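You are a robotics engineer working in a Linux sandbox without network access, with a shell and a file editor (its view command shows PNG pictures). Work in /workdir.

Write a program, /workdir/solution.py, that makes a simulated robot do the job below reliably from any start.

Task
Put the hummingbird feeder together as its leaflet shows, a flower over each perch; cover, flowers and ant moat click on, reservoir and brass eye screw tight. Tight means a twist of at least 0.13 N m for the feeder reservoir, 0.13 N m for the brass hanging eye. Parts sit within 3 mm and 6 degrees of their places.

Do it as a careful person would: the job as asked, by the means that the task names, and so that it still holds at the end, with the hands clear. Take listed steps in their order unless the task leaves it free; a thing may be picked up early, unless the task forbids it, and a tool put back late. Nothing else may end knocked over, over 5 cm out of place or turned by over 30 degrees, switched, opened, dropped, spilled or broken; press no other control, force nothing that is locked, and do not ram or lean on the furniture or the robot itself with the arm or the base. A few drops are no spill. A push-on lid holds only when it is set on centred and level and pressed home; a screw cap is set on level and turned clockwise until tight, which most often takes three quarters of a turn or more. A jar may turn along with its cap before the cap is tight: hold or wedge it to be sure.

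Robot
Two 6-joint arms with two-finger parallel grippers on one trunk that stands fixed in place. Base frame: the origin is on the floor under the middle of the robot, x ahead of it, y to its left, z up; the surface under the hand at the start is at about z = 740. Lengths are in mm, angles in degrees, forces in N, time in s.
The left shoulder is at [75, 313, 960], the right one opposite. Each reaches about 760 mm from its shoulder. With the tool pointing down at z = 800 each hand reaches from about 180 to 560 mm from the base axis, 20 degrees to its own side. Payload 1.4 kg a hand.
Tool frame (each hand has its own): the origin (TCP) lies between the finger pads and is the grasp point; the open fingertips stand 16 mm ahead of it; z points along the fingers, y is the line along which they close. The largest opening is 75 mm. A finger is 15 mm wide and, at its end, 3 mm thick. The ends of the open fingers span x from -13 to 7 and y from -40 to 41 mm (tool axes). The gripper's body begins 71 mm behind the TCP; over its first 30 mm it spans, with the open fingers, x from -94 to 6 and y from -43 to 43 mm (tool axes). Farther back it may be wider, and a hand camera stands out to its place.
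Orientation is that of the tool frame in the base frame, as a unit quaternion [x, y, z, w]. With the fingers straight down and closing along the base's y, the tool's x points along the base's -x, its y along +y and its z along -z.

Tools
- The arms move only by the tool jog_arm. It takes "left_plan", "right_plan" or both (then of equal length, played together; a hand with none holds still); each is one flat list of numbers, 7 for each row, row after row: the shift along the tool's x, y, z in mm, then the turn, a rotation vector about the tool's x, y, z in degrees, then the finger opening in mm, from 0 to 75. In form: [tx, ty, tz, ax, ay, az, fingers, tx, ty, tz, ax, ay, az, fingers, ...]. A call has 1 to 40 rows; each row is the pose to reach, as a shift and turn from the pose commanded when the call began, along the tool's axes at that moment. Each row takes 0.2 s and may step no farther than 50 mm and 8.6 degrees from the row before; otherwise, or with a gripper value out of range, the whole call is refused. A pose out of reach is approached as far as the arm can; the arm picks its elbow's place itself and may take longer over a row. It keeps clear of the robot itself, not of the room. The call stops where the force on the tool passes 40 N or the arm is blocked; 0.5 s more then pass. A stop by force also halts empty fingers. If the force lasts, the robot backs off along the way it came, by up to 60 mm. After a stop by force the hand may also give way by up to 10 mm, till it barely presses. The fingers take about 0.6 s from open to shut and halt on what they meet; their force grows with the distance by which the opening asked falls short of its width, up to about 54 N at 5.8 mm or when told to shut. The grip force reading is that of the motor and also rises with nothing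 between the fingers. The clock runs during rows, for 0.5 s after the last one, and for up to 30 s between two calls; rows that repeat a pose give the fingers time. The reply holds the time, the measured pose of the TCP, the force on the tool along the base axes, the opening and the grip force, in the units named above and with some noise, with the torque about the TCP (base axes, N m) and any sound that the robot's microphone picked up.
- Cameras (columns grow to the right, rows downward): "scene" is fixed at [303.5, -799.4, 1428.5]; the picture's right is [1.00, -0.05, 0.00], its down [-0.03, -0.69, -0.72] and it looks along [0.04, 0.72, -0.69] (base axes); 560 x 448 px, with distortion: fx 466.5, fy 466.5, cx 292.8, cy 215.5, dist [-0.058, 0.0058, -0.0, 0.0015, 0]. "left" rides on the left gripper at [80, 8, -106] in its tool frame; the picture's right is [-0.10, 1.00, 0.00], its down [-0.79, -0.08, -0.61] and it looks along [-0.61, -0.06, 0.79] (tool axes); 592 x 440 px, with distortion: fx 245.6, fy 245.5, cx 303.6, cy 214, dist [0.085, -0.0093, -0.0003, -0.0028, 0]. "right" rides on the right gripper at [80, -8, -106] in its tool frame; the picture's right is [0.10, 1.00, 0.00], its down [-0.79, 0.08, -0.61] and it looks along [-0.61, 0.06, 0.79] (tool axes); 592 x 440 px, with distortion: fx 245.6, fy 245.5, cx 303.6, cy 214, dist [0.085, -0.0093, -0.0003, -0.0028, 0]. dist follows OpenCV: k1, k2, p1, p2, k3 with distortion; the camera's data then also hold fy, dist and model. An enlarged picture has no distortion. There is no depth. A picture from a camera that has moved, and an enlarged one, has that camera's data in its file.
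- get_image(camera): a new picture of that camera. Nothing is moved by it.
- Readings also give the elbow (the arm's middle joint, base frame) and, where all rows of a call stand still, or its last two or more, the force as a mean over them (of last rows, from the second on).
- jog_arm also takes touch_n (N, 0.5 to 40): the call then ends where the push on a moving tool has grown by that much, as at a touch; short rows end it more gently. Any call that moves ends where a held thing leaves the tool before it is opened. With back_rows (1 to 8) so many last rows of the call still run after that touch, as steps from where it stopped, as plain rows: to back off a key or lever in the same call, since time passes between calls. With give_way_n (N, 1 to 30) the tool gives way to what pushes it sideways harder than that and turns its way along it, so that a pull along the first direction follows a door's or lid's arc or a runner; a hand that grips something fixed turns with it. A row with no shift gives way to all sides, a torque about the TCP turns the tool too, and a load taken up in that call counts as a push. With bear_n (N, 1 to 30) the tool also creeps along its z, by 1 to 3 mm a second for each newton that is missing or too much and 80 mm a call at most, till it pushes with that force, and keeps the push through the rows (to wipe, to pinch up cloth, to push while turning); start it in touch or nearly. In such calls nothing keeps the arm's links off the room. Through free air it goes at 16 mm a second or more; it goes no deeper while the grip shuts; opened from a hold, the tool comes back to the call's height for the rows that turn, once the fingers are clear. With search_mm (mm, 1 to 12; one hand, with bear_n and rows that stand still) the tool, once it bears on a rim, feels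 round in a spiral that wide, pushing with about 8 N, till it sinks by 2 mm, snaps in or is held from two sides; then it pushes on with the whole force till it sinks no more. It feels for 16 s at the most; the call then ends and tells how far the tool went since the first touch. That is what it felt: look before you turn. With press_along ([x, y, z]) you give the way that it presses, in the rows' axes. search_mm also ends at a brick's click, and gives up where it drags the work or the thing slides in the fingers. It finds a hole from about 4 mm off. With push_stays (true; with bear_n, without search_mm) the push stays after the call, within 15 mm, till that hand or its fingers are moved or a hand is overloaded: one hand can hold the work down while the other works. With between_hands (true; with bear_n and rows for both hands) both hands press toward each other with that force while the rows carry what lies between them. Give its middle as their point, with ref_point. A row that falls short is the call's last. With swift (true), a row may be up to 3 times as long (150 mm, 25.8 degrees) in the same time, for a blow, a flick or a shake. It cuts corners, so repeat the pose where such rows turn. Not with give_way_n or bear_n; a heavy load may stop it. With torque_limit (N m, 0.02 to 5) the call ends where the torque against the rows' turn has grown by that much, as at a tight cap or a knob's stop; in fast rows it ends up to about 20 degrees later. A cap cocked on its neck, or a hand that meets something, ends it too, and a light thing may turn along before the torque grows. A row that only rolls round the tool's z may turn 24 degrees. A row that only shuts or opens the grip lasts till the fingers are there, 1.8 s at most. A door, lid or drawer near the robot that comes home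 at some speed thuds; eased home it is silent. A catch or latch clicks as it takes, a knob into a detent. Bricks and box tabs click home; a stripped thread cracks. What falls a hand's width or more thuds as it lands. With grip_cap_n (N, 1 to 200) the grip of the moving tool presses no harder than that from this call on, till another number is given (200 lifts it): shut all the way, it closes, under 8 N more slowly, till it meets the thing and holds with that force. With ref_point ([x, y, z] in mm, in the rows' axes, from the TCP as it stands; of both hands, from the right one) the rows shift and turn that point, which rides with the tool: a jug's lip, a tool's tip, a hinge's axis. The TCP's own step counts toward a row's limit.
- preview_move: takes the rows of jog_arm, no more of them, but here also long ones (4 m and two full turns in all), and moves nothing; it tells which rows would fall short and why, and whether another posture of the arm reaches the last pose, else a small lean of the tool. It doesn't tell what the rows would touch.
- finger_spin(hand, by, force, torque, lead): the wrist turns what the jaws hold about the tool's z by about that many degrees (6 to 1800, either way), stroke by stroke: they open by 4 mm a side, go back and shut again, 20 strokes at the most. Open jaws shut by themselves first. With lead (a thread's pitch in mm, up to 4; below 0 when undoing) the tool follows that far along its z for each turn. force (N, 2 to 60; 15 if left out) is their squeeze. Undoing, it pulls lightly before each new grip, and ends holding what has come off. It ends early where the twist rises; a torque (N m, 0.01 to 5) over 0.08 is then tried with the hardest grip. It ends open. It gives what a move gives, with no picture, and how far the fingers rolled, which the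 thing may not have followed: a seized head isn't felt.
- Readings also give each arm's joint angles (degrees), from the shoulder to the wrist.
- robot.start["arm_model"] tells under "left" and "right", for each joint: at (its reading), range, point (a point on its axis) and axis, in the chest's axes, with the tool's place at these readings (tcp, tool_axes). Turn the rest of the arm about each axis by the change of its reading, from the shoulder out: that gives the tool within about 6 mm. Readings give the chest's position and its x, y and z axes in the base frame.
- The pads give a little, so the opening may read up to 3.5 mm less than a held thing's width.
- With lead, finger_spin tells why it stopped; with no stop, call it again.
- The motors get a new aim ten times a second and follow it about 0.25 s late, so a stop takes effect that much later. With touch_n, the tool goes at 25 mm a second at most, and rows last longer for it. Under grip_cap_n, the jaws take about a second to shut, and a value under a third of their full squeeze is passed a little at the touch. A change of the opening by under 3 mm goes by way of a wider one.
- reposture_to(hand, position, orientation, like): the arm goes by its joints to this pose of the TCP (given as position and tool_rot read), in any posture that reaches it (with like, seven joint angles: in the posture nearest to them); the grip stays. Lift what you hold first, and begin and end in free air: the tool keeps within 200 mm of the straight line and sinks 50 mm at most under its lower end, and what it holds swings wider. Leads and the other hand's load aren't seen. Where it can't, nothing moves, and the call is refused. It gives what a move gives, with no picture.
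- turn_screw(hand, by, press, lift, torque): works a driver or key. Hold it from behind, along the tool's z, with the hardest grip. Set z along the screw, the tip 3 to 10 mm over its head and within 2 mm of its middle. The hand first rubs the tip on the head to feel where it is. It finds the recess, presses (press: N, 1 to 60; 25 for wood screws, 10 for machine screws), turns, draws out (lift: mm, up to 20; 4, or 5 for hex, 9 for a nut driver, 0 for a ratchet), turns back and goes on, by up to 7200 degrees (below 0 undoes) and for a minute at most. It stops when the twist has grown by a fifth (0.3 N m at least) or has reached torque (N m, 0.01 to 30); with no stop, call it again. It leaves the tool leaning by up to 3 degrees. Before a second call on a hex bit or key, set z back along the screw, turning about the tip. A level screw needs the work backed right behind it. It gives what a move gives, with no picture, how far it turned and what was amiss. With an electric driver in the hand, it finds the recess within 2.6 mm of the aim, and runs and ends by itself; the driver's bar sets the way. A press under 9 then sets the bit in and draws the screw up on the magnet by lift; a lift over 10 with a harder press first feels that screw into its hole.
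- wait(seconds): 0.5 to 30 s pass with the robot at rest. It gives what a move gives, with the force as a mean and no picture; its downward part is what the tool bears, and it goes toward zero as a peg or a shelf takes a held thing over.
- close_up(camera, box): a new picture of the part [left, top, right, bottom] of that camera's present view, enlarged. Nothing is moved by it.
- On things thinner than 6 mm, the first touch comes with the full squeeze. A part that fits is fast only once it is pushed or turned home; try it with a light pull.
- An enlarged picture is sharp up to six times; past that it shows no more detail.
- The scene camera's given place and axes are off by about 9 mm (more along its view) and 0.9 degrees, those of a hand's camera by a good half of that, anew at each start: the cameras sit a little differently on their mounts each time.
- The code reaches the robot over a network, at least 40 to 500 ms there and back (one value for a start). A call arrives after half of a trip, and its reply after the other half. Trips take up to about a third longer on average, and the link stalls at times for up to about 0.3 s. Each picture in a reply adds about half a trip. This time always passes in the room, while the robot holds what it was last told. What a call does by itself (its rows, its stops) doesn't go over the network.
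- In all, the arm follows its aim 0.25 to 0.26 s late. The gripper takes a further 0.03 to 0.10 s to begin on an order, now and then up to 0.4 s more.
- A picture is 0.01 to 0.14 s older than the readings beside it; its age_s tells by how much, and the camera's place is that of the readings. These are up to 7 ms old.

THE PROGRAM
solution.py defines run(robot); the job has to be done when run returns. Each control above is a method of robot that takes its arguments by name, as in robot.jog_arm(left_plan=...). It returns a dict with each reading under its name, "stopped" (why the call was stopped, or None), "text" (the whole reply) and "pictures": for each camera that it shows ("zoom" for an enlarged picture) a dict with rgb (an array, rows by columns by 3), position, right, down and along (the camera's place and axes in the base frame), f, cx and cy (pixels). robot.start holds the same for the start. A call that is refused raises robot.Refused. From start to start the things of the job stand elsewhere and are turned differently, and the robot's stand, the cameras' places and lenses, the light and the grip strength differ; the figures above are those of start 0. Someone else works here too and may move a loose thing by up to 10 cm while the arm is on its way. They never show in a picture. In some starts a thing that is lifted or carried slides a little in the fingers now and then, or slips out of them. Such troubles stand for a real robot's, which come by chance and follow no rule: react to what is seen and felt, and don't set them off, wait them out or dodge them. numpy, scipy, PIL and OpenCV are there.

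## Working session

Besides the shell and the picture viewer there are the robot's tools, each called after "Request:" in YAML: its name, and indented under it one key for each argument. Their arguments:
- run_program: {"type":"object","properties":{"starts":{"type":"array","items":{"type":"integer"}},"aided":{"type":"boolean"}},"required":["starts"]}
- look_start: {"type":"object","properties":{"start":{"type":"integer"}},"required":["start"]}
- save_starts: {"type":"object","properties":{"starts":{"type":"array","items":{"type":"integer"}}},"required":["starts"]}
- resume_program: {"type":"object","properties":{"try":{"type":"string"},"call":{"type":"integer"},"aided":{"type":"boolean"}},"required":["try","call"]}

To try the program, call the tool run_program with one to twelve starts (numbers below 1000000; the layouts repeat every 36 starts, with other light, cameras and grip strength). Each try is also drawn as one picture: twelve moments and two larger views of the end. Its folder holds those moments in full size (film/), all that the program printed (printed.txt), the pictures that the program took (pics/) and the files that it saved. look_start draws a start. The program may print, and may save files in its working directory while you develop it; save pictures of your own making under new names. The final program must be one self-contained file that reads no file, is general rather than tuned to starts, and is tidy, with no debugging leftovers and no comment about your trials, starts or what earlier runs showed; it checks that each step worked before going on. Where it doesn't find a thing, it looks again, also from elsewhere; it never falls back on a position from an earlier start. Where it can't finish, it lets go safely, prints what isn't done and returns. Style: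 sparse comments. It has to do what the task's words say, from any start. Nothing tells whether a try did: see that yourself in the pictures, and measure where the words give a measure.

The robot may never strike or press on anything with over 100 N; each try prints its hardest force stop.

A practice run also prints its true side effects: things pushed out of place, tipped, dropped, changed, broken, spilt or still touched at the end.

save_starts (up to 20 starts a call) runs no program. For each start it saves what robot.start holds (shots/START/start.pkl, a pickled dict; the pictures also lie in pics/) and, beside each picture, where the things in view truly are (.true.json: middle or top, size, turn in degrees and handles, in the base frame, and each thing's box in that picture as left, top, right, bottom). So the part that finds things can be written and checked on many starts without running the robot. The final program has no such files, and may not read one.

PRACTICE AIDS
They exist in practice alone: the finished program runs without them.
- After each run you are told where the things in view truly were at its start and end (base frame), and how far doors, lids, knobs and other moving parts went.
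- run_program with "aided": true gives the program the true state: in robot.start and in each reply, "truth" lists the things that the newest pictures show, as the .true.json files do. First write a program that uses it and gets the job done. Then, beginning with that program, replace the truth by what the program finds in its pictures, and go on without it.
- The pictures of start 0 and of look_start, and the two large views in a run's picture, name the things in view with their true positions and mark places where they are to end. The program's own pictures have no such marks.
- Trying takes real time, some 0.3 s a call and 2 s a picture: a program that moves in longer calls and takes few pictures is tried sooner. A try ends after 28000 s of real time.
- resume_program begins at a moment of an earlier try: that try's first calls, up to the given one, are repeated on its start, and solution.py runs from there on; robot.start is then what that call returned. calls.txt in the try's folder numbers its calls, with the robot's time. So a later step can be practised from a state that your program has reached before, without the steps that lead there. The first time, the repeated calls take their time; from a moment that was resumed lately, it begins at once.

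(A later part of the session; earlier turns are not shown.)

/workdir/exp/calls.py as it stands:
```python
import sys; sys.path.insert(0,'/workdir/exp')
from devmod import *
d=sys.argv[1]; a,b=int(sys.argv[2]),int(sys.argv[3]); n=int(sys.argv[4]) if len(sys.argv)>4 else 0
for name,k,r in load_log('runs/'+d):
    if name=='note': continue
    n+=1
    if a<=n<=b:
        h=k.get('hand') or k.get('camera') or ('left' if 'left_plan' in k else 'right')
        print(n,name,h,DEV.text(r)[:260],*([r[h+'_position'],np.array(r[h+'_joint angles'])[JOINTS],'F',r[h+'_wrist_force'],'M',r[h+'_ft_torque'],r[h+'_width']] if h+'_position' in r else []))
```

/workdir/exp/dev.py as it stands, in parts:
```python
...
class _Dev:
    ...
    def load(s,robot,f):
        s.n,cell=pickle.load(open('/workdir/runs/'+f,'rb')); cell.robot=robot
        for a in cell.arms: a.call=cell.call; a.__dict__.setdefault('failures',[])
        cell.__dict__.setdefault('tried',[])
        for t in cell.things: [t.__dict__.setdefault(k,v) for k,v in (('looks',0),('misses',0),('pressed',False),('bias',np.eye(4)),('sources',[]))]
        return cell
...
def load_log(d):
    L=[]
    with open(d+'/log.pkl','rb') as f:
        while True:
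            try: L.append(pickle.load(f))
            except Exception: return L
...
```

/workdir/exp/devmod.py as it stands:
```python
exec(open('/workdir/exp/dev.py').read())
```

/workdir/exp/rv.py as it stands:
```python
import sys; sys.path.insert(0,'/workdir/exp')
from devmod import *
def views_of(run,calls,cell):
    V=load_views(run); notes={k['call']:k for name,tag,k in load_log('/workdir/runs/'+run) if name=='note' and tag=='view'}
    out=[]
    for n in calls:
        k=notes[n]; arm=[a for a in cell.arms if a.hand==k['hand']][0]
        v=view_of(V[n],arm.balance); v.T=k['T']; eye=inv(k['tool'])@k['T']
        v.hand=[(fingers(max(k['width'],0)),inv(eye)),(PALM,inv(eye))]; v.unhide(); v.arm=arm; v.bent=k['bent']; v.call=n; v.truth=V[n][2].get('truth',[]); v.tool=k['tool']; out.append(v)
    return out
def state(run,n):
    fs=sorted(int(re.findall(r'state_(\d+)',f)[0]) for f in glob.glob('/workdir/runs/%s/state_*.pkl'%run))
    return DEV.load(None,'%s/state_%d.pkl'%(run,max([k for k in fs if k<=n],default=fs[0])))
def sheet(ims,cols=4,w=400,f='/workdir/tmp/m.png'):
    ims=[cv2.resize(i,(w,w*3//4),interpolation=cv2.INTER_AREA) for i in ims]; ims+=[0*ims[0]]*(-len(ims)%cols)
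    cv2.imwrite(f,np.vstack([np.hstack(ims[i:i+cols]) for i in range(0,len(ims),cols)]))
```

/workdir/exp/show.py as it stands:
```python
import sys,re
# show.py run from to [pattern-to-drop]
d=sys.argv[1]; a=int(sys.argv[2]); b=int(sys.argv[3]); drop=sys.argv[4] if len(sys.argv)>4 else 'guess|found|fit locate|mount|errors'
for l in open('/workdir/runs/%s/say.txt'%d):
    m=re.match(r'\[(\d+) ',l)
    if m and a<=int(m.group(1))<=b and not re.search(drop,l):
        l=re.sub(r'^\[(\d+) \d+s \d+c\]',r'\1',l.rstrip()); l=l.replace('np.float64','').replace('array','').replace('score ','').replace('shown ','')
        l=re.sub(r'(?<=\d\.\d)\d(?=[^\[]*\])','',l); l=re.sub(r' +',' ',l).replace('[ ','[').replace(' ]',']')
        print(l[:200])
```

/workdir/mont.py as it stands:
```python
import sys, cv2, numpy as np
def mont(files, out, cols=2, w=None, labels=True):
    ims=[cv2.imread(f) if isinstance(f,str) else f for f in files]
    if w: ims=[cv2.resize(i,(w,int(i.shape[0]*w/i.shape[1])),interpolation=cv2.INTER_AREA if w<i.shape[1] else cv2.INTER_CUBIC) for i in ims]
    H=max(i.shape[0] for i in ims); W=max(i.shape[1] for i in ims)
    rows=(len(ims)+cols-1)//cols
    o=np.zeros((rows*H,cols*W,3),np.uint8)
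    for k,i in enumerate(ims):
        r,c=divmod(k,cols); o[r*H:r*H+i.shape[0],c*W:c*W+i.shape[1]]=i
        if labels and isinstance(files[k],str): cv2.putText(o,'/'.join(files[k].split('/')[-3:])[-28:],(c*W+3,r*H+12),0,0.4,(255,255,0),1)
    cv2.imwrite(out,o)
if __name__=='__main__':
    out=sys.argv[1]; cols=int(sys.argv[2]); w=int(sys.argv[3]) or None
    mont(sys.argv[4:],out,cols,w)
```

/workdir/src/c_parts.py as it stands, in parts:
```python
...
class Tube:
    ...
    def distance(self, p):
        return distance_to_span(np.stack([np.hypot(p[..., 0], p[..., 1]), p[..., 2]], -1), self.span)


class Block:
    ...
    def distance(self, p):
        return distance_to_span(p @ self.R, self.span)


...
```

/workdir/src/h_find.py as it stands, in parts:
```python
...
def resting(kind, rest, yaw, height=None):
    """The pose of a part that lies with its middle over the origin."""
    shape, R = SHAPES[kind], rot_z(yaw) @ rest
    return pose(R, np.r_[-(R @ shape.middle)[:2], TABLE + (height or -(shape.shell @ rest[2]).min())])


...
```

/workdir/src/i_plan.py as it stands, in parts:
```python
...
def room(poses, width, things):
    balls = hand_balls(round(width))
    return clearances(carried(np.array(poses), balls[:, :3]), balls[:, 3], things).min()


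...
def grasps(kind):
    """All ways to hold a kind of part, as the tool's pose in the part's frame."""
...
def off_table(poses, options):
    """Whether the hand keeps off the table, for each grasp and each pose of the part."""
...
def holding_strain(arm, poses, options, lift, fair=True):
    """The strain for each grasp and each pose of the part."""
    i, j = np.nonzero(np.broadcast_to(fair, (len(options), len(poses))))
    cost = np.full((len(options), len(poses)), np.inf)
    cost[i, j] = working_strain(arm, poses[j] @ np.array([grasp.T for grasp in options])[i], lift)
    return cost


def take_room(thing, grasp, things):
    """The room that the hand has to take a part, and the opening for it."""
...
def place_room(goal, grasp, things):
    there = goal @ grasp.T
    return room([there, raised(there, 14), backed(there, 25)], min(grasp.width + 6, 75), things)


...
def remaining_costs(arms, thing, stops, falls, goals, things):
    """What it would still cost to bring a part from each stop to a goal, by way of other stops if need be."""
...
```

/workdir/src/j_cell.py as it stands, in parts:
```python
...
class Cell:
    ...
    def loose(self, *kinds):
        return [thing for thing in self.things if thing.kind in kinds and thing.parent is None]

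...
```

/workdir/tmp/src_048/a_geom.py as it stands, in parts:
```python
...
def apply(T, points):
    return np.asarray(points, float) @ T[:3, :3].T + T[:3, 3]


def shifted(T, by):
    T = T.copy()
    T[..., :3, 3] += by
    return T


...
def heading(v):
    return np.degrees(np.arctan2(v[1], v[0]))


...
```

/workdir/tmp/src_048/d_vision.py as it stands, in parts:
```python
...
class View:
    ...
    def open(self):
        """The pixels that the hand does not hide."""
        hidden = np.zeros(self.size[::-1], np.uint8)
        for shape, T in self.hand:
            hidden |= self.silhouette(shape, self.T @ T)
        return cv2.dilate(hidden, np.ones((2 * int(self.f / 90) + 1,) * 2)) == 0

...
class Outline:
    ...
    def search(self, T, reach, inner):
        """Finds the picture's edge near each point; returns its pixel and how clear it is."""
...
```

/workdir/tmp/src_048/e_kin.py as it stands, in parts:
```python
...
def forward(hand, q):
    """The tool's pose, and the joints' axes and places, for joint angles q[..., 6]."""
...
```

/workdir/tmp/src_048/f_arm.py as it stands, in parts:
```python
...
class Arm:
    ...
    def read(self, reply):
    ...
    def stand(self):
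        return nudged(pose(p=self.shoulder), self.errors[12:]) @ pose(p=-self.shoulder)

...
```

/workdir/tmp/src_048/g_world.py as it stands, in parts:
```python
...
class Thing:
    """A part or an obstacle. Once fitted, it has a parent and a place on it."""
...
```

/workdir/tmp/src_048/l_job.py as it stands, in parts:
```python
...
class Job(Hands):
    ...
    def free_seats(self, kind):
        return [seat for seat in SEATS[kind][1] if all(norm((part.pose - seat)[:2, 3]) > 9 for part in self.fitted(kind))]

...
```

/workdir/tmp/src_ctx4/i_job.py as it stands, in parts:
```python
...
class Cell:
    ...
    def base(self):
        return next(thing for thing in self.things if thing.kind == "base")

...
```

```bash
cd /workdir; python3 - <<'E'
import pickle,glob,json,re,collections
for d in sorted(glob.glob('shots/*'),key=lambda s:int(s.split('/')[1])):
    seen={}
    for f in glob.glob(d+'/pics/*.true.json')+glob.glob(d+'/*.true.json'):
        j=json.load(open(f))
        for t in (j if isinstance(j,list) else j.get('things',[])):
            c=t.get('centre') or t.get('middle')
            if c: seen[(t['name'],tuple(c))]=t.get('tilt',0) or 0
    odd=[(k[0],k[1],v) for k,v in seen.items() if v>3 and not ('perch' in k[0] and abs(v-23)<2) and 'leaflet' not in k[0]]
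    if odd: print(d,odd)
print(len(glob.glob('shots/*')))
E
python3 exp/show.py 049_start58 100 300 'guess|found|fit |mount|errors|route' | head -60
```

```text
shots/0 [('perch', (553.0, -342.0, 751.0), 90)]
shots/3 [('perch', (247.0, -290.0, 751.0), 90), ('feeder flower', (419.0, -201.0, 749.0), 58)]
shots/4 [('feeder flower', (405.0, -421.0, 749.0), 58)]
shots/7 [('feeder flower', (580.0, -385.0, 749.0), 58)]
shots/9 [('perch', (295.0, -450.0, 751.0), 90)]
shots/10 [('perch', (492.0, -519.0, 751.0), 90)]
shots/14 [('feeder flower', (372.0, -108.0, 749.0), 57)]
20
113 peck cover [0. 0.] rise -0.0 [1.8 -0.6 3.3] [0.6 0.1 -1.3] [-0.7 1.1 -7.0] F [0.3 -0.1 1.8]
114 HEARD snap
114 down [-0.1 1.4 -1.1 -0. 0.1 0.0] [-0.7 0.6 2.2]
119 cover turn 1.7
120 shows cover 1.00 1.00
120 ===== perch
124 plan perch [461. -29. 747.] tilt 171 cost 54.1 right lean -170 w 14 open 23 tool 1 > 18 VIA [313. -378.] d 15
137 did not arrive [2.8 2.3 3.8 -0.2 -0.6 -0.1]
141 plan perch [456. -31. 751.] tilt 171 cost 53.5 right lean -170 w 14 open 36 tool 19 > 2 VIA [313. -352.] d 15
152 at grasp [0.2 0.9 -0.2 0.5 0.2 -0.1]
154 gripped 12.6 of 14.0
163 set down perch [313. -352.] [-2.6 1.5 -2.5 0.8 0.5 -0.2] [-0.6 -0.9 5.6]
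169 plan perch [299. -370. 751.] tilt 172 cost 51.2 right lean -170 w 14 open 36 tool 2 > 18 VIA [313. -378.] d 15
180 at grasp [-0.1 -0.0 0.4 0.2 0.2 0.0]
182 gripped 12.7 of 14.0
190 set down perch [313. -378.] [-1.5 0.9 -2.7 -0.0 -0.2 -0.4] [-0.5 0.1 2.8]
196 plan perch [303. -360. 751.] tilt 172 cost 52.3 right lean -170 w 14 open 36 tool 2 > 18 VIA [305. -381.] d 15
205 at grasp [-0.1 -0.2 0.3 -0.2 0.1 0.1]
207 gripped 12.8 of 14.0
215 set down perch [305. -381.] [-2.6 2.4 -2.8 0.2 -0.1 -0.0] [0.7 -0.7 2.5]
221 plan perch [303. -358. 750.] tilt 170 cost 52.4 right lean 160 w 14 open 36 tool 10 > 28 VIA [545. -21.] d 15
231 at grasp [-0.6 0.3 -0.7 0.0 0.6 -0.2]
233 gripped 12.9 of 14.0
240 set down perch [545. -21.] [1.3 1.3 2.5 -0.0 -0.7 0.2] [0.1 0.6 0.5]
247 plan perch [544. -1. 751.] tilt 171 cost 99.6 left lean -160 w 14 open 28 tool 29 > 12 VIA [313. 308.] d 15
257 at grasp [0.4 -0.2 0.5 1.4 -0.3 -0.2]
259 gripped 12.7 of 14.0
261 refused [18.4 72.1 43.1 56.3 54.6 108.9] [16.2 -7.2 133.9 49.1 99.9 -98.1]
266 hold 0.54, other 0.56 [-1.0 -0.2 3.1 -0.0 -3.4 -0.4]
269 set down perch [313. 308.] [-5.4 0.6 -3.1 -0.1 1.1 -0.1] [-1.3 0.6 5.3]
275 plan perch [297. 290. 751.] tilt 174 cost 48.6 left lean -170 w 14 open 36 tool 5 > 18 VIA [343. 297.] d 15
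286 at grasp [-0.6 -0.6 -0.7 0.1 0.3 -0.0]
288 gripped 12.9 of 14.0
295 set down perch [343. 297.] [-1.6 0.7 -0.7 0.3 0.5 -0.0] [0.7 0.5 2.1]
298 TROUBLE the perch could not be taken fetch:155 < fit_part:166 < fit_part:15 < step:385 < assemble:424
```

```bash
cd /workdir; cat tmp/t3.py; cat tmp/t7.py; ls runs/049_start58/state_*; ls runs | grep start22
```

```text
exec(open('/workdir/exp/rv.py').read())
np.set_printoptions(precision=1,suppress=True,linewidth=200)
def sim(c,part,kind):
    parent=next(t for t in c.things if t.kind==SEATS[kind][0])
    seats=[s@pose(rot_z(a)) for s in c.free_seats(kind) for a in range(0,360,TURN_STEPS[kind])]
    for _ in range(5):
        t=time.time()
        try: p,via=c.plan(part,parent.T@np.array(seats))
        except Stuck as e: print(e); return
        print('   %.1fs'%(time.time()-t))
        if not via: return
        T=p.goal; part.sources.append(part.T)
        if part.kind=='perch' and T[2,2]>.8: T=shifted(resting('perch',RESTS['perch'][0],heading(T[:,0])),np.r_[apply(T,part.shape.middle)[:2],0])
        if part.kind in('flower','moat') and -.4<T[2,2]<-.1: T=shifted(resting(part.kind,RESTS[part.kind][2],heading(T[:,2])),np.r_[apply(T,part.shape.middle)[:2],0])
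        if part.kind=='eye' and T[2,2]>.8: T=pose(levelled(T)[:3,:3],(T[0,3],T[1,3],740))
        part.put(T)
print(len(grasps('perch')),len(grasps('eye')))
c=state('047_start39',410); sim(c,c.loose('perch')[0],'perch')
c=state('047_start45',552); sim(c,min(c.loose('perch'),key=lambda t:t.T[2,2]),'perch')
c=state('047_start53',1124); sim(c,c.loose('eye')[0],'eye')
exec(open('/workdir/tmp/t3.py').read().split("print(len(grasps")[0])
for yaw in (0,60,120,180,240,300):
    c=state('047_start53',1124); e=c.loose('eye')[0]
    e.put(about(pose(p=e.middle),yaw,e.T)); print('yaw',yaw); sim(c,e,'eye')
runs/049_start58/state_1062.pkl
runs/049_start58/state_1111.pkl
runs/049_start58/state_120.pkl
runs/049_start58/state_1420.pkl
runs/049_start58/state_1469.pkl
runs/049_start58/state_1754.pkl
runs/049_start58/state_1803.pkl
runs/049_start58/state_1946.pkl
runs/049_start58/state_1985.pkl
runs/049_start58/state_2134.pkl
runs/049_start58/state_2173.pkl
runs/049_start58/state_2347.pkl
runs/049_start58/state_2386.pkl
runs/049_start58/state_2539.pkl
runs/049_start58/state_2578.pkl
runs/049_start58/state_2745.pkl
runs/049_start58/state_298.pkl
runs/049_start58/state_337.pkl
runs/049_start58/state_400.pkl
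runs/049_start58/state_484.pkl
runs/049_start58/state_554.pkl
runs/049_start58/state_743.pkl
runs/049_start58/state_78.pkl
runs/049_start58/state_792.pkl
048_start22
```

```bash
cd /workdir; cat > tmp/t8.py <<'E'
exec(open('/workdir/tmp/t3.py').read().split("print(len(grasps")[0])
c=state('049_start58',554); p=c.loose('perch')[0]; print(p.middle, p.T[2,2])
seats=c.base.T@np.array(c.free_seats('perch'))
import collections
G=grasps('perch')
up=resting('perch',RESTS['perch'][1],0)
for name,T in [('down',up),('normal',resting('perch',RESTS['perch'][0],0)),('end',resting('perch',RESTS['perch'][2],0)),('side',resting('perch',RESTS['perch'][3],0))]:
    T=shifted(T,(400,0,0)); th=Thing('perch',T); ok=off_table(T[None],G)[:,0]
    d=collections.defaultdict(list)
    for g,o in zip(G,ok):
        lean=np.degrees(np.arccos(-(T@g.T)[2,2]))
        if o and lean<62 and take_room(th,g,[th])[0]>0.8:
            d[(g.width,round(g.cost//2.5),tuple(np.round(np.abs(g.T[:3,1]),1)))].append((g.lean,round(lean)))
    print(name)
    for k,v in d.items(): print('  ',k,sorted(set(v)))
for er in (False,True):
    stops,falls=c.stops(p,er); costs=remaining_costs(c.arms,p,stops,falls,seats,c.things)
    t=np.degrees(np.arccos(stops[:,2,2])).round(); r=np.degrees(np.arcsin(stops[:,2,1])).round()
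    print(er,{(a,b):round(costs[(t==a)&(r==b)].min(),1) for a,b in set(zip(t,r))})
E
python3 tmp/t8.py 2>&1 | sed 's/np.float64//g' | cut -c1-420
```

```text
[328.3 308.6 746.9] 0.9205048534524404
down
   (14, 0, ((0.0), (1.0), (0.0))) [(-170, 2), (-170, 18), (-160, 12), (-160, 28), (-150, 38), (130, 42), (140, 32), (150, 22), (150, 38), (160, 12), (160, 28), (170, 2), (170, 18)]
   (45, 1, ((1.0), (0.0), (0.0))) [(-170, 13), (-160, 21), (160, 21), (170, 13)]
   (6, 2, ((0.7), (0.0), (0.7))) [(50, 52), (60, 46)]
   (6, 2, ((1.0), (0.0), (0.0))) [(-60, 31), (50, 41)]
normal
   (14, 0, ((0.0), (1.0), (0.0))) [(-70, 47), (-60, 37), (-50, 27), (-40, 17), (-30, 7), (-20, 3), (-20, 43), (-10, 13), (-10, 33), (0, 23), (10, 13), (10, 33), (20, 3), (20, 43), (30, 7), (40, 17), (50, 27), (60, 37)]
   (14, 1, ((1.0), (0.0), (0.0))) [(-50, 54), (-40, 45), (-30, 37), (-20, 30), (-10, 25), (0, 23), (10, 25), (20, 30), (30, 37), (40, 45)]
end
   (14, 0, ((0.0), (1.0), (0.0))) [(-70, 20), (-60, 30), (-50, 40), (130, 40)]
   (6, 2, ((0.0), (0.0), (1.0))) [(-60, 30), (-50, 40), (-40, 50), (40, 50), (50, 40), (60, 30)]
   (6, 2, ((0.7), (0.0), (0.7))) [(-60, 52), (-50, 57), (50, 57), (60, 52)]
side
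   (14, 1, ((1.0), (0.0), (0.0))) [(-70, 23), (-60, 32), (50, 41), (60, 32), (70, 23), (80, 16)]
   (45, 1, ((1.0), (0.0), (0.0))) [(-130, 41), (-120, 32), (-110, 23), (-100, 16), (-90, 12), (-80, 16), (80, 16), (90, 12), (100, 16), (110, 23), (120, 32)]
   (6, 2, ((0.0), (0.0), (1.0))) [(-60, 48), (-50, 38), (-40, 28), (-40, 52), (-30, 18), (-30, 42), (-20, 8), (-20, 32), (-10, 2), (-10, 22), (0, 12), (10, 2), (10, 22), (20, 8), (20, 32), (30, 18), (30, 42), (40, 28), (50, 38)]
   (6, 2, ((0.7), (0.0), (0.7))) [(-60, 52), (-50, 42), (-40, 32), (-40, 49), (-30, 23), (-30, 39), (-20, 14), (-20, 30), (-10, 9), (-10, 20), (0, 12), (10, 9), (10, 20), (20, 14), (20, 30), (30, 23), (30, 39), (40, 32), (50, 42)]
   (6, 2, ((1.0), (0.0), (0.0))) [(-50, 51), (-40, 41), (-30, 32), (-20, 23), (-10, 16), (0, 12), (10, 16), (20, 23), (30, 32), (40, 41)]
False {((18.0), (-18.0)): (11.1), ((29.0), (-18.0)): (11.1), ((0.0), (0.0)): (11.1), ((23.0), (0.0)): (11.1), ((18.0), (18.0)): (11.1), ((29.0), (18.0)): (11.1)}
True {((18.0), (-18.0)): (11.1), ((29.0), (-18.0)): (11.1), ((90.0), (78.0)): (30.0), ((0.0), (0.0)): (11.1), ((172.0), (0.0)): (46.9), ((23.0), (0.0)): (11.1), ((90.0), (0.0)): (29.8), ((18.0), (18.0)): (11.1), ((29.0), (18.0)): (11.1), ((90.0), (-78.0)): (30.0)}
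```

```bash
cd /workdir; cat > tmp/t8.py <<'E'
exec(open('/workdir/tmp/t3.py').read().split("print(len(grasps")[0])
c=state('049_start58',554); p=c.loose('perch')[0]
seats=c.base.T@np.array(c.free_seats('perch'))
G=grasps('perch')
stops,falls=c.stops(p,True); costs=remaining_costs(c.arms,p,stops,falls,seats,c.things)
dn=np.flatnonzero(stops[:,2,2]<-.9); dn=dn[np.argsort(costs[dn])][:8]
mid=np.abs(stops[:,2,2])<.2
for k in dn:
    p.put(stops[k]); print(stops[k][:2,3],round(heading(stops[k][:,0])),round(costs[k],1))
    fair=off_table(stops,G)
    for arm in c.arms:
        ease=holding_strain(arm,stops,G,55,fair)+[[g.cost] for g in G]
        tot=ease[:,k:k+1]+.5*ease+np.where(mid,costs,np.inf)
        i,j=np.unravel_index(np.argmin(tot),tot.shape)
        if np.isfinite(tot[i,j]): print('   ',arm.hand,G[i][1:5],round(tot[i,j],1),'take',take_room(p,G[i],c.things),'place',place_room(stops[j],G[i],[t for t in c.things if t is not p]))
E
python3 tmp/t8.py 2>&1 | sed 's/np.float64//g' | cut -c1-420
```

```text
[573.5 -12.8] 150 46.9
    left (130, 14, 15, 0.71) 37.9 take ((-19.121357891608), 36) place 2.362261555752184
    right (130, 14, 15, 0.71) 42.2 take ((-19.121357891608), 36) place -16.637738444247816
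[567.8 -18.5] 120 46.9
    left (130, 14, 15, 0.71) 37.9 take ((-11.208429553698107), 36) place 2.362261555752184
    right (60, 6, 12, 5.0) 50.8 take ((2.259986378224312), 15) place 30.0
[575.6  -5. ] 180 46.9
    left (130, 14, 15, 0.71) 37.9 take ((-5.230089372662416), 36) place 2.362261555752184
    right (130, 14, 15, 0.71) 40.4 take ((-5.230089372662416), 36) place -16.637738444247816
[342.8 296.5] 120 46.9
    left (130, 14, 15, 0.71) 37.9 take ((2.1589487718589453), 36) place 2.362261555752184
[342.8 323.5] -120 47.0
    left (130, 14, 15, 0.71) 38.0 take ((2.1589487718589453), 36) place 2.362261555752184
    right (60, 6, 12, 5.0) 56.3 take ((2.259986378224312), 15) place 30.0
[312.8 281.5] 120 47.0
    left (130, 14, 15, 0.71) 38.0 take ((2.1589487718589453), 36) place 2.362261555752184
[312.8 308.5] -120 47.1
    left (130, 14, 15, 0.71) 38.1 take ((2.1589487718589453), 36) place 2.362261555752184
    right (130, 14, 15, 0.86) 46.8 take ((2.5068815242591427), 36) place -14.137738444247816
[348.5 317.8] -150 48.0
    left (130, 14, 15, 0.71) 39.0 take ((-10.245452362187109), 36) place 2.362261555752184
    right (60, 6, 12, 5.0) 56.3 take ((2.259986378224312), 15) place 30.0
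```

```bash
cd /workdir; python3 exp/show.py 049_start58 606 636 'found|mount|errors|route' | head -40; echo; grep -n "fit locate perch" runs/049_start58/say.txt | wc -l; python3 exp/show.py 049_start58 1262 1290 'guess|found|mount|errors' | head -30
```

```text
606 set down perch [313. 282.] [-1.0 0.3 -2.2 0.1 -0.2 -0.2] [-0.4 -1.5 1.2]
612 guess z 11.9 -> 0.86 overlap 0.92 low -1.0
612 guess z 14.4 -> 0.68 overlap 0.86 low 0.4
612 guess z 22.5 -> 0.82 overlap 0.86 low 0.4
612 guess z 13.0 -> 0.90 overlap 0.90 low -3.1
612 guess z 7.9 -> 0.30 overlap 0.58 low -3.8
612 guess z 12.2 -> 0.71 overlap 0.87 low -0.2
612 fit locate perch 0.90 1.00 [-1.0 0.8 -3.3 85.8 -157.6 9.6]
612 plan perch [303. 297. 748.] tilt 16 cost 2.1 left lean 0 w 14 open 36 tool 16 > 0 d 12
617 fit perch 0.78 1.00 [0.8 1.9 -1.6 -0.0 -0.5 0.0]
620 fit perch 0.72 1.00 [-0.4 0.7 -2.1 0.1 -0.7 0.1]
623 at grasp [-0.6 -0.1 0.1 0.4 0.8 0.0]
625 gripped 12.9 of 14.0
627 hold 0.66, other 0.68 [-3.7 -1.4 3.2 0.1 -2.6 1.4]
627 fit held perch 0.66 0.61 [-1.5 -1.1 -0.4 0.3 0.0 1.5]
630 hold 0.63, other 0.65 [-1.2 -0.0 0.7 0.5 -14.3 -0.8]
630 fit held perch 0.63 0.61 [-0.1 0.0 0.1 -0.4 -0.0 -0.1]
631 fit base 0.91 0.58 [0.4 1.4 -0.6 -0.1 0.1 0.4]
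634 fit base 0.97 0.51 [1.1 -1.6 -0.7 -0.1 -0.0 -0.2]

64
1264 at grasp [0.1 -1. -0.2 -1.1 0.2 -0.1]
1266 gripped 12.6 of 14.0
1268 fit held perch 0.98 0.84 [1.2 -1.6 -1.4 0.6 -0.4 -0.4]
1273 fit held perch 0.99 0.84 [0.1 0.1 -0.1 0. 0.3 0.1]
1277 set down perch [335. 371.] [62.9 48.7 5.9 11.9 -15.1 0.1] [-0.8 -1.4 1.5]
1283 fit locate perch 0.93 1.00 [3.3 -3.1 -7.9 8.2 -164.2 -40.4]
1283 plan perch [403. 402. 748.] tilt 25 cost 3.6 left lean 0 w 14 open 36 tool 25 > 0 d 15
1287 fit perch 0.63 1.00 [0.9 0.7 0.3 -0.3 0.9 -0.5]
1290 fit perch 0.61 1.00 [0.3 -0.9 0.5 -0.4 1.4 0.3]
```

```bash
cd /workdir; python3 exp/show.py 049_start58 1245 1264 'guess|found|mount|errors' | head; python3 exp/calls.py 049_start58 1268 1280 | cut -c1-260; ls runs/049_start58/dbg | grep -E '^(612|617|620|627|1283|1273)'; cd runs/049_start58/dbg; python3 /workdir/mont.py /workdir/tmp/m.png 3 520 612_* 617_* 620_* 627_* 1273_* 1283_*
```

```text
1245 hold 0.32, other 0.32 [5.2 -0.5 -4.1 -0.3 22.4 -0.0]
1245 fit held perch 0.32 0.60 [0.6 -1.3 0.1 0.6 0.6 0.3]
1252 fit locate perch 0.99 1.00 [0.5 -3.4 5.0 -2.9 -177.6 -22.3]
1252 plan perch [527. 20. 752.] tilt 172 cost 57.7 left lean -150 w 14 open 36 tool 22 > 38 VIA [335. 371.] d 15
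1256 fit perch 0.90 1.00 [-2.6 -1.4 -1. 0.3 -1.1 0.5]
1259 fit perch 1.00 1.00 [2.0 2.4 0.3 0.1 -0.4 0.0]
1264 at grasp [0.1 -1. -0.2 -1.1 0.2 -0.1]
1268 close_up left 3.24 times; it has an f, cx and cy of its own
1269 reposture_to left  [349.7, 387.7, 894.2] [-39.4  33.4  98.4  73.3  58.6  51.7] F [1.8, 1.3, -1.1] M [0.05, -0.02, 0.03] 12.6
1270 reposture_to left the left forearm leant on something, up to 39 N | stops so far: 1 | stopped (left hand): the arm was blocked (forearm on something outside); the commanded pose is now the measured one [348.3, 388.4, 820.6] [-39.5  42.6 102.3  60.2  58.6 
1271 reposture_to left the left forearm leant on something, up to 7 N | stops so far: 1 [345.9, 386.1, 823.3] [-39.5  42.5 102.3  61.3  58.5  49.4] F [0.2, -0.4, -0.3] M [0.01, 0.04, -0.02] 12.6
1272 jog_arm left the left forearm leant on something, up to 4 N | stops so far: 1 [346.0, 386.2, 823.3] [-39.5  42.5 102.3  61.3  58.5  49.4] F [0.5, 0.2, 0.2] M [-0.09, 0.0, 0.03] 12.6
1273 close_up left 3.19 times; it has an f, cx and cy of its own
1274 jog_arm left the left forearm leant on something, up to 17 N | stops so far: 1 [390.2, 420.0, 783.0] [-39.2  46.  100.3  44.2  58.5  50.5] F [-0.2, 0.4, 3.2] M [0.13, -0.14, -0.04] 12.6
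1275 jog_arm left the left forearm leant on something, up to 16 N | stops so far: 1 [390.4, 421.1, 783.4] [-39.2  47.1  98.4  46.3  58.6  48.9] F [-0.2, -0.3, 2.6] M [0.23, -0.22, 0.01] 12.6
1276 jog_arm left the left forearm leant on something, up to 18 N | stops so far: 1 [388.6, 416.2, 784.8] [-38.8  46.3  99.7  46.   58.6  50. ] F [1.9, 1.6, 3.7] M [0.2, -0.21, -0.01] 12.6
1277 jog_arm left the left forearm leant on something, up to 18 N | stops so far: 1 [409.6, 431.2, 770.8] [-38.7  47.9  98.8  38.5  58.2  50.3] F [-0.8, -1.4, 1.5] M [0.1, -0.08, 0.0] 12.6
1278 jog_arm left the left forearm leant on something, up to 7 N | stops so far: 1 [411.0, 431.9, 772.2] [-38.7  47.8  98.7  38.3  58.   50.3] F [-0.2, -1.0, 0.7] M [0.01, -0.01, -0.02] 12.6
1279 jog_arm left stops so far: 1 [411.0, 432.2, 772.3] [-38.8  47.8  98.7  38.3  58.   50.3] F [0.1, 0.5, 0.2] M [0.0, 0.0, -0.02] 26.9
1280 jog_arm left stops so far: 1 [397.2, 457.7, 815.9] [-42.7  43.4  94.4  49.4  58.9  45.7] F [0.7, -0.8, -0.7] M [0.04, -0.03, 0.03] 26.9
1273_held_perch.jpg
1283_locate_perch.jpg
612_locate_perch.jpg
617_perch.jpg
620_perch.jpg
627_held_perch.jpg
```

View /workdir/tmp/m.png

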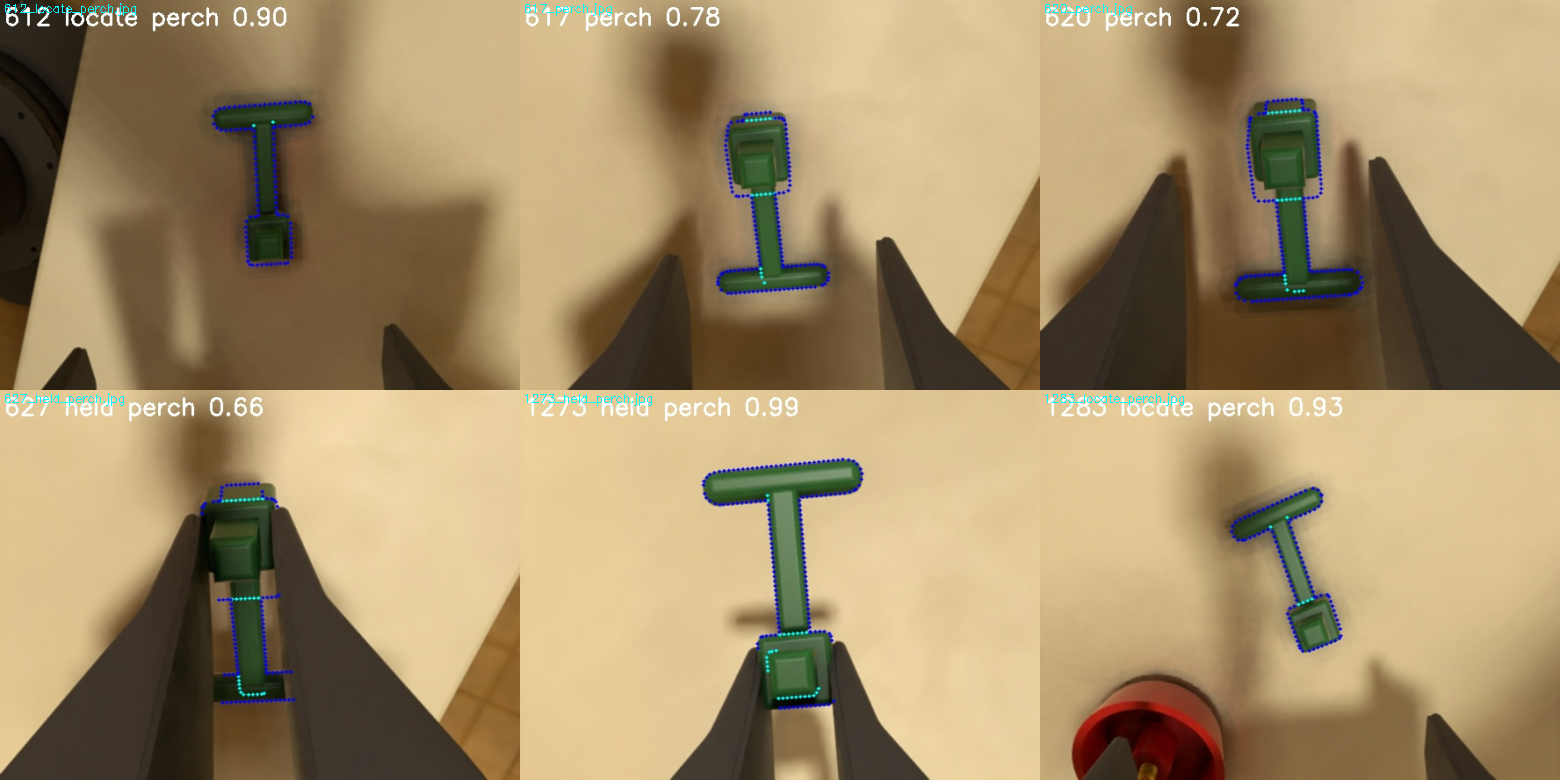

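```bash
cd /workdir; cat src/f_arm.py
```

```text
# ---------------------------------------------------------------- the arms

# Per joint, in degrees: how far it trails its command, its least step, its play and its sag per N m.
FRICTION = np.array([0.35, 1.35, 0.95, 1.1, 1.0, 0.8])
LEAST_STEP = np.array([0.1, 0.2, 0.2, 0.06, 0.06, 0.15])
PLAY = np.array([0.16, 0.065, 0.01, 0.03, 0.13, 0.08])
SAG = np.array([0, 0.025, 0, 0.55, 0.5, 0])
STIFFNESS = np.radians([80, 80, 80, 10, 10, 10])
# Spread of what differs from start to start: joint offsets, camera mount, shoulder mount.
ERROR_SPREAD = np.array([0.5, 0.6, 0.6, 2.4, 1.0, 2.4, 0.5, 0.5, 0.7, 0.2, 0.2, 0.2, 10, 6, 3, 0.45, 0.4, 0.1])


class Trouble(Exception):
    """A step did not work out."""


class Refusal(Trouble):
    """The robot did not accept a call."""


class Blocked(Trouble):
    """An arm could not go where it was sent."""


class Stuck(Trouble):
    """There is no plan for a step."""


def read_pose(reply, hand):
    return pose(Rotation.from_quat(reply[hand + "_tool_rot"]).as_matrix(), reply[hand + "_position"])


def between(A, B, share):
    return nudged(A, gap(A, B) * share)


class Arm:
    """One arm. q is what its motors read, aim what they were told, T where its tool truly is.

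    Its failures are the poses at which something went wrong; plans avoid them.
    """

    def __init__(self, call, hand, start):
        self.call, self.hand = call, hand
        self.side = MIRROR[hand][1]
        self.shoulder = SHOULDER * MIRROR[hand][:3]
        self.errors, self.play = np.zeros(18), np.zeros(6)
        self.q = self.aim = np.array(start[hand + "_joint angles"])[JOINTS]
        self.lens = View(start["pictures"][hand])
        self.given_mount = self.mount = inv(read_pose(start, hand)) @ self.lens.T
        self.balance = np.ones(3)
        self.opening, self.load, self.held_width, self.lost = 75.0, None, 0.0, True
        self.failures = []
        self.read(start)

    def read(self, reply):
        q = np.array(reply[self.hand + "_joint angles"])[JOINTS]
        T, axes, places = forward(self.hand, q)
        weight = 1 / np.array([0.12, 0.12, 0.12, 0.05, 0.05, 0.05])
        slope = leverage(axes, places, T[:3, 3]) * weight[:, None]
        miss = gap(T, read_pose(reply, self.hand)) * weight
        self.moved_to(q + np.linalg.solve(slope.T @ slope + np.eye(6) / 0.04 ** 2, slope.T @ miss))
        self.width = reply[self.hand + "_width"]
        self.force = np.array(reply[self.hand + "_wrist_force"])
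        self.torque = np.array(reply[self.hand + "_ft_torque"])

    def moved_to(self, q):
        self.play = np.clip(self.play + q - self.q, -PLAY, PLAY)
        self.q = q

    @property
    def stand(self):
        return nudged(pose(p=self.shoulder), self.errors[12:]) @ pose(p=-self.shoulder)

    @property
    def bent(self):
        return self.q + SAG * gravity(self.hand, self.q) - self.play

    @property
    def T(self):
        return self.tool(self.bent)

    @property
    def eye(self):
        return nudged(self.mount, self.errors[6:12])

    def tool(self, bent):
        return self.stand @ forward(self.hand, bent + self.errors[:6])[0]

    def camera(self, bent):
        return self.tool(bent) @ self.eye

    def angles(self, T):
        """Motor angles for true poses, and their distance from the limits."""
        q, spare = inverse(self.hand, inv(self.stand) @ T)
        q = q - self.errors[:6] - SAG * gravity(self.hand, q)
        return q, np.minimum(spare + 2, np.minimum(q - LIMITS[:, 0], LIMITS[:, 1] - q).min(-1))

    def jump(self, q):
        """Goes by the joints through free air; this also makes the aim known again."""
        aim = q + FRICTION * np.clip((q - self.q) / 2, -1, 1)
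        T = forward(self.hand, aim)[0]
        try:
            reply = self.call("reposture_to", hand=self.hand, position=T[:3, 3].tolist(), like=np.insert(aim, 2, 0).tolist(),
                              orientation=Rotation.from_matrix(T[:3, :3]).as_quat().tolist())
            self.aim, self.lost = aim, bool(reply["stopped"])
        except Refusal:
            DEV.say("refused", self.q, q)  # dev
            self.lost = False
            self.steer([aim, aim])
        if np.abs(self.q - q).max() > 12:
            self.failures.append(self.tool(q))
            raise Blocked("the %s arm did not get there" % self.hand)

    def steer(self, aims, opening=None, **options):
        """Sends the motors through these aims, one row each or more. A stretched arm gets longer to come to rest."""
        self.opening = self.opening if opening is None else float(np.clip(opening, 0, 75))
        if self.lost:
            self.jump(self.q)
        rows = [self.aim]
        for aim in aims:
            way = forward(self.hand, np.linspace(rows[-1], aim, 7))[0]
            steps = norm(np.reshape([gap(a, b) for a, b in zip(way, way[1:])], (-1, 2, 3)), axis=2)
            rows += list(np.linspace(rows[-1], aim, int(6 * (steps / (44, 8.2)).max()) + 2)[1:])
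        rows = rows[1:] + rows[-1:] * (3 if rows[-1][2] < 55 else 0)
        while rows:
            batch, rows = rows[:20], rows[20:]
            steps = inv(forward(self.hand, self.aim)[0]) @ forward(self.hand, np.array(batch))[0]
            plan = [float(x) for D in steps for x in (*D[:3, 3], *rotvec(D[:3, :3]), self.opening)]
            reply = self.call("jog_arm", **{self.hand + "_plan": plan}, **options)
            self.aim = batch[-1]
            DEV.note("steer", hand=self.hand, n=DEV.n, aim=self.aim, q=self.q, rows=len(batch))  # dev
            if "torque grew" in (reply["stopped"] or ""):
                self.aim = self.q
                break
            if reply["stopped"] or "out of reach" in reply["text"]:
                wanted, self.aim, self.lost = self.aim, self.q, True
                if reply["stopped"] or rows or np.abs(wanted - self.q).max() > 6:
                    self.failures.append(self.tool(wanted))
                    raise Trouble(reply["stopped"]) if reply["stopped"] else Blocked("the %s arm fell short" % self.hand)
        return reply

    def follow(self, poses, opening=None, rest=0, force=0.0, tip=(0, 0, 0), **options):
        """Follows true poses, leading each joint by its friction, and by what it takes to bear down with a force."""
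        path, spare = self.angles(np.array(poses))
        if spare.min() < min(1.5, self.angles(self.T)[1] - 1):
            self.failures.append(self.T)
            raise Blocked("out of the %s arm's reach" % self.hand)
        lead, aims = self.aim - self.q - self.bearing(self.q, force, tip), []
        for step, q in zip(np.diff(np.vstack([self.q - self.play, path]), axis=0), path):
            lead = np.clip(lead + 12 * step, -FRICTION - PLAY, FRICTION + PLAY)
            aims.append(q + lead + self.bearing(q, force, tip))
        return self.steer(aims + aims[-1:] * rest, opening, **options)

    def bearing(self, q, force, tip):
        """How far the joints must be led for a point of the tool to bear down with a force."""
        T, axes, places = forward(self.hand, q + self.errors[:6])
        return -force * np.cross(axes, apply(T, tip) - places)[:, 2] / 1000 / STIFFNESS

    def glide(self, T, pace=25.0, **options):
        """Goes straight to a true pose, pace mm a row."""
        now = self.T
        way = gap(now, T)
        n = int(max(norm(way[:3]) / pace, norm(way[3:]) / min(pace, 7.0))) + 1
        return self.follow([between(now, T, (k + 1) / n) for k in range(n)], **options)

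    def slopes(self, point):
        _, axes, places = forward(self.hand, self.bent + self.errors[:6])
        return leverage(axes, places, apply(inv(self.stand), point))

    def settle(self, T, near=1.0, tip=(0, 0, 0), tries=5, rise=0.5):
        """Works a point of the tool to within near of its goal; small errors are left to the wrist.

        With no weight on rise, it is only put on the arc along which the shoulder alone takes it there.
        """
        weight, before, least = np.array([1, 1, rise, 0.6, 0.6, 0.6]), self.q + 1, np.inf
        for attempt in range(tries + 1):
            now = self.T @ pose(p=tip)
            miss, slope = gap(now, T @ pose(p=tip)), self.slopes(now[:3, 3])
            if not rise:
                arc = slope[:, 1] / slope[2, 1]
                miss, slope = miss - arc * miss[2], slope - np.outer(arc, slope[2])
            DEV.settle(self, attempt, miss)  # dev
            miss, slope = miss * weight, slope * weight[:, None]
            if (norm(miss[:3]) < near and norm(miss[3:]) < near + 0.7) or attempt == tries:
                return norm(miss[:3])
            choices = []
            for free in itertools.product((0, 1), *[(0, 1)[:1 + (rise > 0)]] * 2, (0, 1), (0, 1), (0, 1)):
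                step = np.linalg.solve((slope * free).T @ (slope * free) + 0.02 * np.eye(6), (slope * free).T @ miss)
                doubt = norm(slope * LEAST_STEP * free) ** 2
                choices.append((norm(miss - slope @ step) ** 2 + doubt, np.round(step, 6)))
            step = min(choices, key=lambda choice: choice[0])[1] * (0.5 if norm(miss) > least + 2 else 1)
            least = min(least, norm(miss))
            sense, lag = np.sign(step), self.aim - self.q
            step = step + sense * PLAY - self.play * np.abs(sense)
            stuck = np.abs(self.q - before) < 0.3
            lead = sense * np.clip(lag * sense, FRICTION + 0.7 * LEAST_STEP, np.where(stuck, 2.5, 1.25) * FRICTION)
            before = self.q
            aim = self.q + np.where(sense == 0, 0.5 * lag, lead + step)
            self.steer([aim, aim])

    def dip(self, by, point):
        """Lowers a point of the tool, or lifts it, by the shoulder alone."""
        step, lag = -by / self.slopes(point)[2, 1], self.aim - self.q
        aim = self.q + 0.4 * np.clip(lag, -FRICTION, FRICTION)
        aim[1] = self.q[1] + np.sign(step) * np.clip(np.sign(step) * lag[1], FRICTION[1] + 0.2, 2.4)
        return self.steer([aim + np.eye(6)[1] * step * share for share in (0, 0.33, 0.67, 1)])

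    def push(self, force, tip, rows=4):
        """Bears straight down on what a point of the tool touches."""
        lead = self.bearing(self.q, force, tip)
        lead[:3] += np.clip(self.bearing(self.q, 4, tip), -FRICTION, FRICTION)[:3] * (force > 0)
        return self.steer(list(np.linspace(self.aim, self.q + lead, rows + 1)[1:]) + [self.q + lead])

    def grip(self, opening):
        self.rest(1, opening)

    def rest(self, rows, opening=None):
        self.steer([self.q if self.lost else self.aim] * rows, opening)

    def picture(self, box=None):
        """A picture of the hand's camera, or of a box in it, with the hand noted as hiding things."""
        if box is None:
            view = View(self.call("get_image", camera=self.hand)["pictures"][self.hand], self.balance)
        else:
            view = View(self.call("close_up", camera=self.hand, box=box)["pictures"]["zoom"], self.balance)
        self.moved_to(inverse(self.hand, view.T @ inv(self.given_mount))[0])
        view.T = self.T @ self.eye
        view.hand = [(fingers(max(self.width, 0)), inv(self.eye)), (PALM, inv(self.eye))]
        view.unhide()
        view.arm, view.bent = self, self.bent
        DEV.view(view)  # dev
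        return view

    def close_up(self, points, spare=6.0):
        """An enlarged picture that takes in these points and spare mm around them."""
        self.lens.T = self.T @ self.eye
        pixels = self.lens.project(points)
        spare = spare * self.lens.f / norm(np.mean(points, 0) - self.lens.T[:3, 3])
        low = np.clip(pixels.min(0) - spare, 0, self.lens.size)
        high = np.clip(pixels.max(0) + spare, 0, self.lens.size)
        size = np.minimum(max((high - low).max(), 130), self.lens.size)
        low = np.clip((low + high - size) / 2, 0, self.lens.size - size)
        return self.picture([int(x) for x in (*low, *(low + size))])
```

```bash
cd /workdir; cat src/e_kin.py; cat > tmp/t8.py <<'E'
exec(open('/workdir/tmp/t3.py').read().split("print(len(grasps")[0])
c=state('049_start58',1111); a=c.arms[0]
print([(t.kind,t.T[:3,3].round()) for t in c.things if t.kind in('reservoir','leaflet')])
for q in ([-39.5,42.6,102.3,60.2,58.6,51],[-39.2,46,100.3,44.2,58.5,50.5],[-38.7,47.9,98.8,38.5,58.2,50.3]):
    T,_,pl=forward('left',np.array(q)+a.errors[:6]); P=apply(a.stand,pl); print(P[2:].round().tolist(),[round(float(c.loose('reservoir')[0].distance(p)),1) for p in P[2:]], room([a.stand@T],13,c.loose('reservoir')))
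E
python3 tmp/t8.py; python3 exp/moved.py 049_start58 reservoir; cat > tmp/t9.py <<'E'
import sys,glob,re; sys.path.insert(0,'/workdir/exp')
from devmod import *
for d in sorted(glob.glob('/workdir/runs/04[6-9]_*')):
    n=0; out=[]
    try: L=load_log(d)
    except Exception: continue
    for name,k,r in L:
        if name=='note': continue
        n+=1
        m=re.search(r'the (\w+ [\w ]+?) (leant|struck|hit|bumped)[^|\n]*?(\d+) N',r.get('text','') if isinstance(r,dict) else '')
        if m: out.append((n,m.group(1),int(m.group(3))))
    if out: print(d[-11:],len(out),out[:3])
E
python3 tmp/t9.py
```

```text
# ---------------------------------------------------------------- kinematics

# The left arm; the right one is its mirror image. Per joint: the step to it, its axis and its sense.
SHOULDER = np.array([60.0, 300.0, 960.0])
LINKS = (((0, 0, 0), 2, -1), ((20, 0, 0), 1, 1), ((0, 0, 264), 1, 1),
         ((-60, 0, 245), 1, 1), ((0, 0, 74), 0, -1), ((0, 0, 0), 1, 1))
FLANGE = pose(rot_x(90), (44, -166.3, 0))
LIMITS = np.array([(-148, 173), (-88, 118), (2, 175), (-88, 88), (2, 178), (-118, 118)], float)
JOINTS = [0, 1, 3, 4, 5, 6]
MIRROR = {"left": np.ones(4), "right": np.array([1.0, -1.0, 1.0, 1.0])}


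def spins(axis, angles):
    """Poses that turn about one coordinate axis."""
    a, i, j = np.radians(angles), (axis + 1) % 3, (axis + 2) % 3
    T = np.tile(np.eye(4), np.shape(a) + (1, 1))
    T[..., i, i] = T[..., j, j] = np.cos(a)
    T[..., j, i], T[..., i, j] = np.sin(a), -np.sin(a)
    return T


def forward(hand, q):
    """The tool's pose, and the joints' axes and places, for joint angles q[..., 6]."""
    T, axes, places, m = pose(p=SHOULDER), [], [], MIRROR[hand]
    for j, (step, axis, sense) in enumerate(LINKS):
        turn = spins(axis, sense * q[..., j])
        turn[..., :3, 3] = step
        T = T @ turn
        axes.append(sense * T[..., :3, axis] * m[:3] * m[1])
        places.append(T[..., :3, 3] * m[:3])
    return T @ FLANGE * np.outer(m, m), np.stack(axes, -2), np.stack(places, -2)


def inverse(hand, T):
    """Joint angles for tool poses T[..., 4, 4], and how many degrees they keep from their limits."""
    m = MIRROR[hand]
    wrist = T * np.outer(m, m) @ inv(FLANGE)
    x, y, z = np.moveaxis(wrist[..., :3, 3] - SHOULDER, -1, 0)
    q0 = -np.degrees(np.arctan2(y, x))
    R = spins(2, q0) @ wrist
    pitch = np.arctan2(R[..., 0, 1], R[..., 2, 1]) + np.pi
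    r, z = np.hypot(x, y) - 20 - 74 * np.sin(pitch), z - 74 * np.cos(pitch)
    upper, lower, kink = 264, np.hypot(60, 245), np.arctan2(60, 245)
    bend = np.arccos(np.clip((r * r + z * z - upper ** 2 - lower ** 2) / (2 * upper * lower), -1, 1))
    q1 = np.arctan2(r, z) - np.arctan2(lower * np.sin(bend), upper + lower * np.cos(bend))
    q = np.degrees(np.stack([np.radians(q0), q1, bend + kink, pitch - q1 - bend - kink,
                             np.arccos(np.clip(R[..., 1, 1], -1, 1)), np.arctan2(-R[..., 1, 0], R[..., 1, 2])], -1))
    spare = np.minimum(q - LIMITS[:, 0], LIMITS[:, 1] - q).min(-1)
    return q, np.minimum(spare, np.minimum(np.degrees(bend) - 12, 70 - np.abs(q[..., 4] - 90)))


def leverage(axes, places, point):
    """The nudge at a point per degree about each axis, as columns."""
    return np.vstack([np.radians(np.cross(axes, point - places)).T, axes.T])


def gravity(hand, q):
    """The torque of the arm's own weight on each joint, in N m."""
    T, axes, places = forward(hand, q)
    hand_middle = T[..., :3, 3] + T[..., :3, :3] @ (-44, 0, -110)
    masses = ((1, 1.2, places[..., 1:3, :].mean(-2)), (2, 0.9, places[..., 2:4, :].mean(-2)),
              (4, 0.8, places[..., 4, :]), (5, 0.9, hand_middle))
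    return sum(kg * (np.arange(6) <= last) * np.sum(np.cross(at[..., None, :] - places, -0.00981 * UP) * axes, -1)
               for last, kg, at in masses)


[('leaflet', array([664., 172., 740.])), ('reservoir', array([414., 552., 768.]))]
[[210.0, 419.0, 1156.0], [358.0, 538.0, 991.0], [334.0, 518.0, 924.0], [334.0, 518.0, 924.0]] [438.7, 204.7, 157.6, 157.6] 30.0
[[220.0, 425.0, 1145.0], [365.0, 541.0, 975.0], [354.0, 532.0, 903.0], [354.0, 532.0, 903.0]] [423.4, 187.9, 126.5, 126.5] 13.941765048090232
[[226.0, 427.0, 1139.0], [371.0, 541.0, 968.0], [366.0, 536.0, 894.0], [366.0, 536.0, 894.0]] [414.8, 179.4, 113.7, 113.7] 1.3007960008503652
6 reservoir [416. 552. 802.   0.] -88.0 (before: seen at -)
1273 reservoir [420. 554. 803.   3.] -88.0 (before: seen at 1268)
1283 reservoir [511. 607. 768.  90.] -62.0 (before: seen at 1273)
049_start58 8 [(1270, 'left forearm', 39), (1271, 'left forearm', 7), (1272, 'left forearm', 4)]
```

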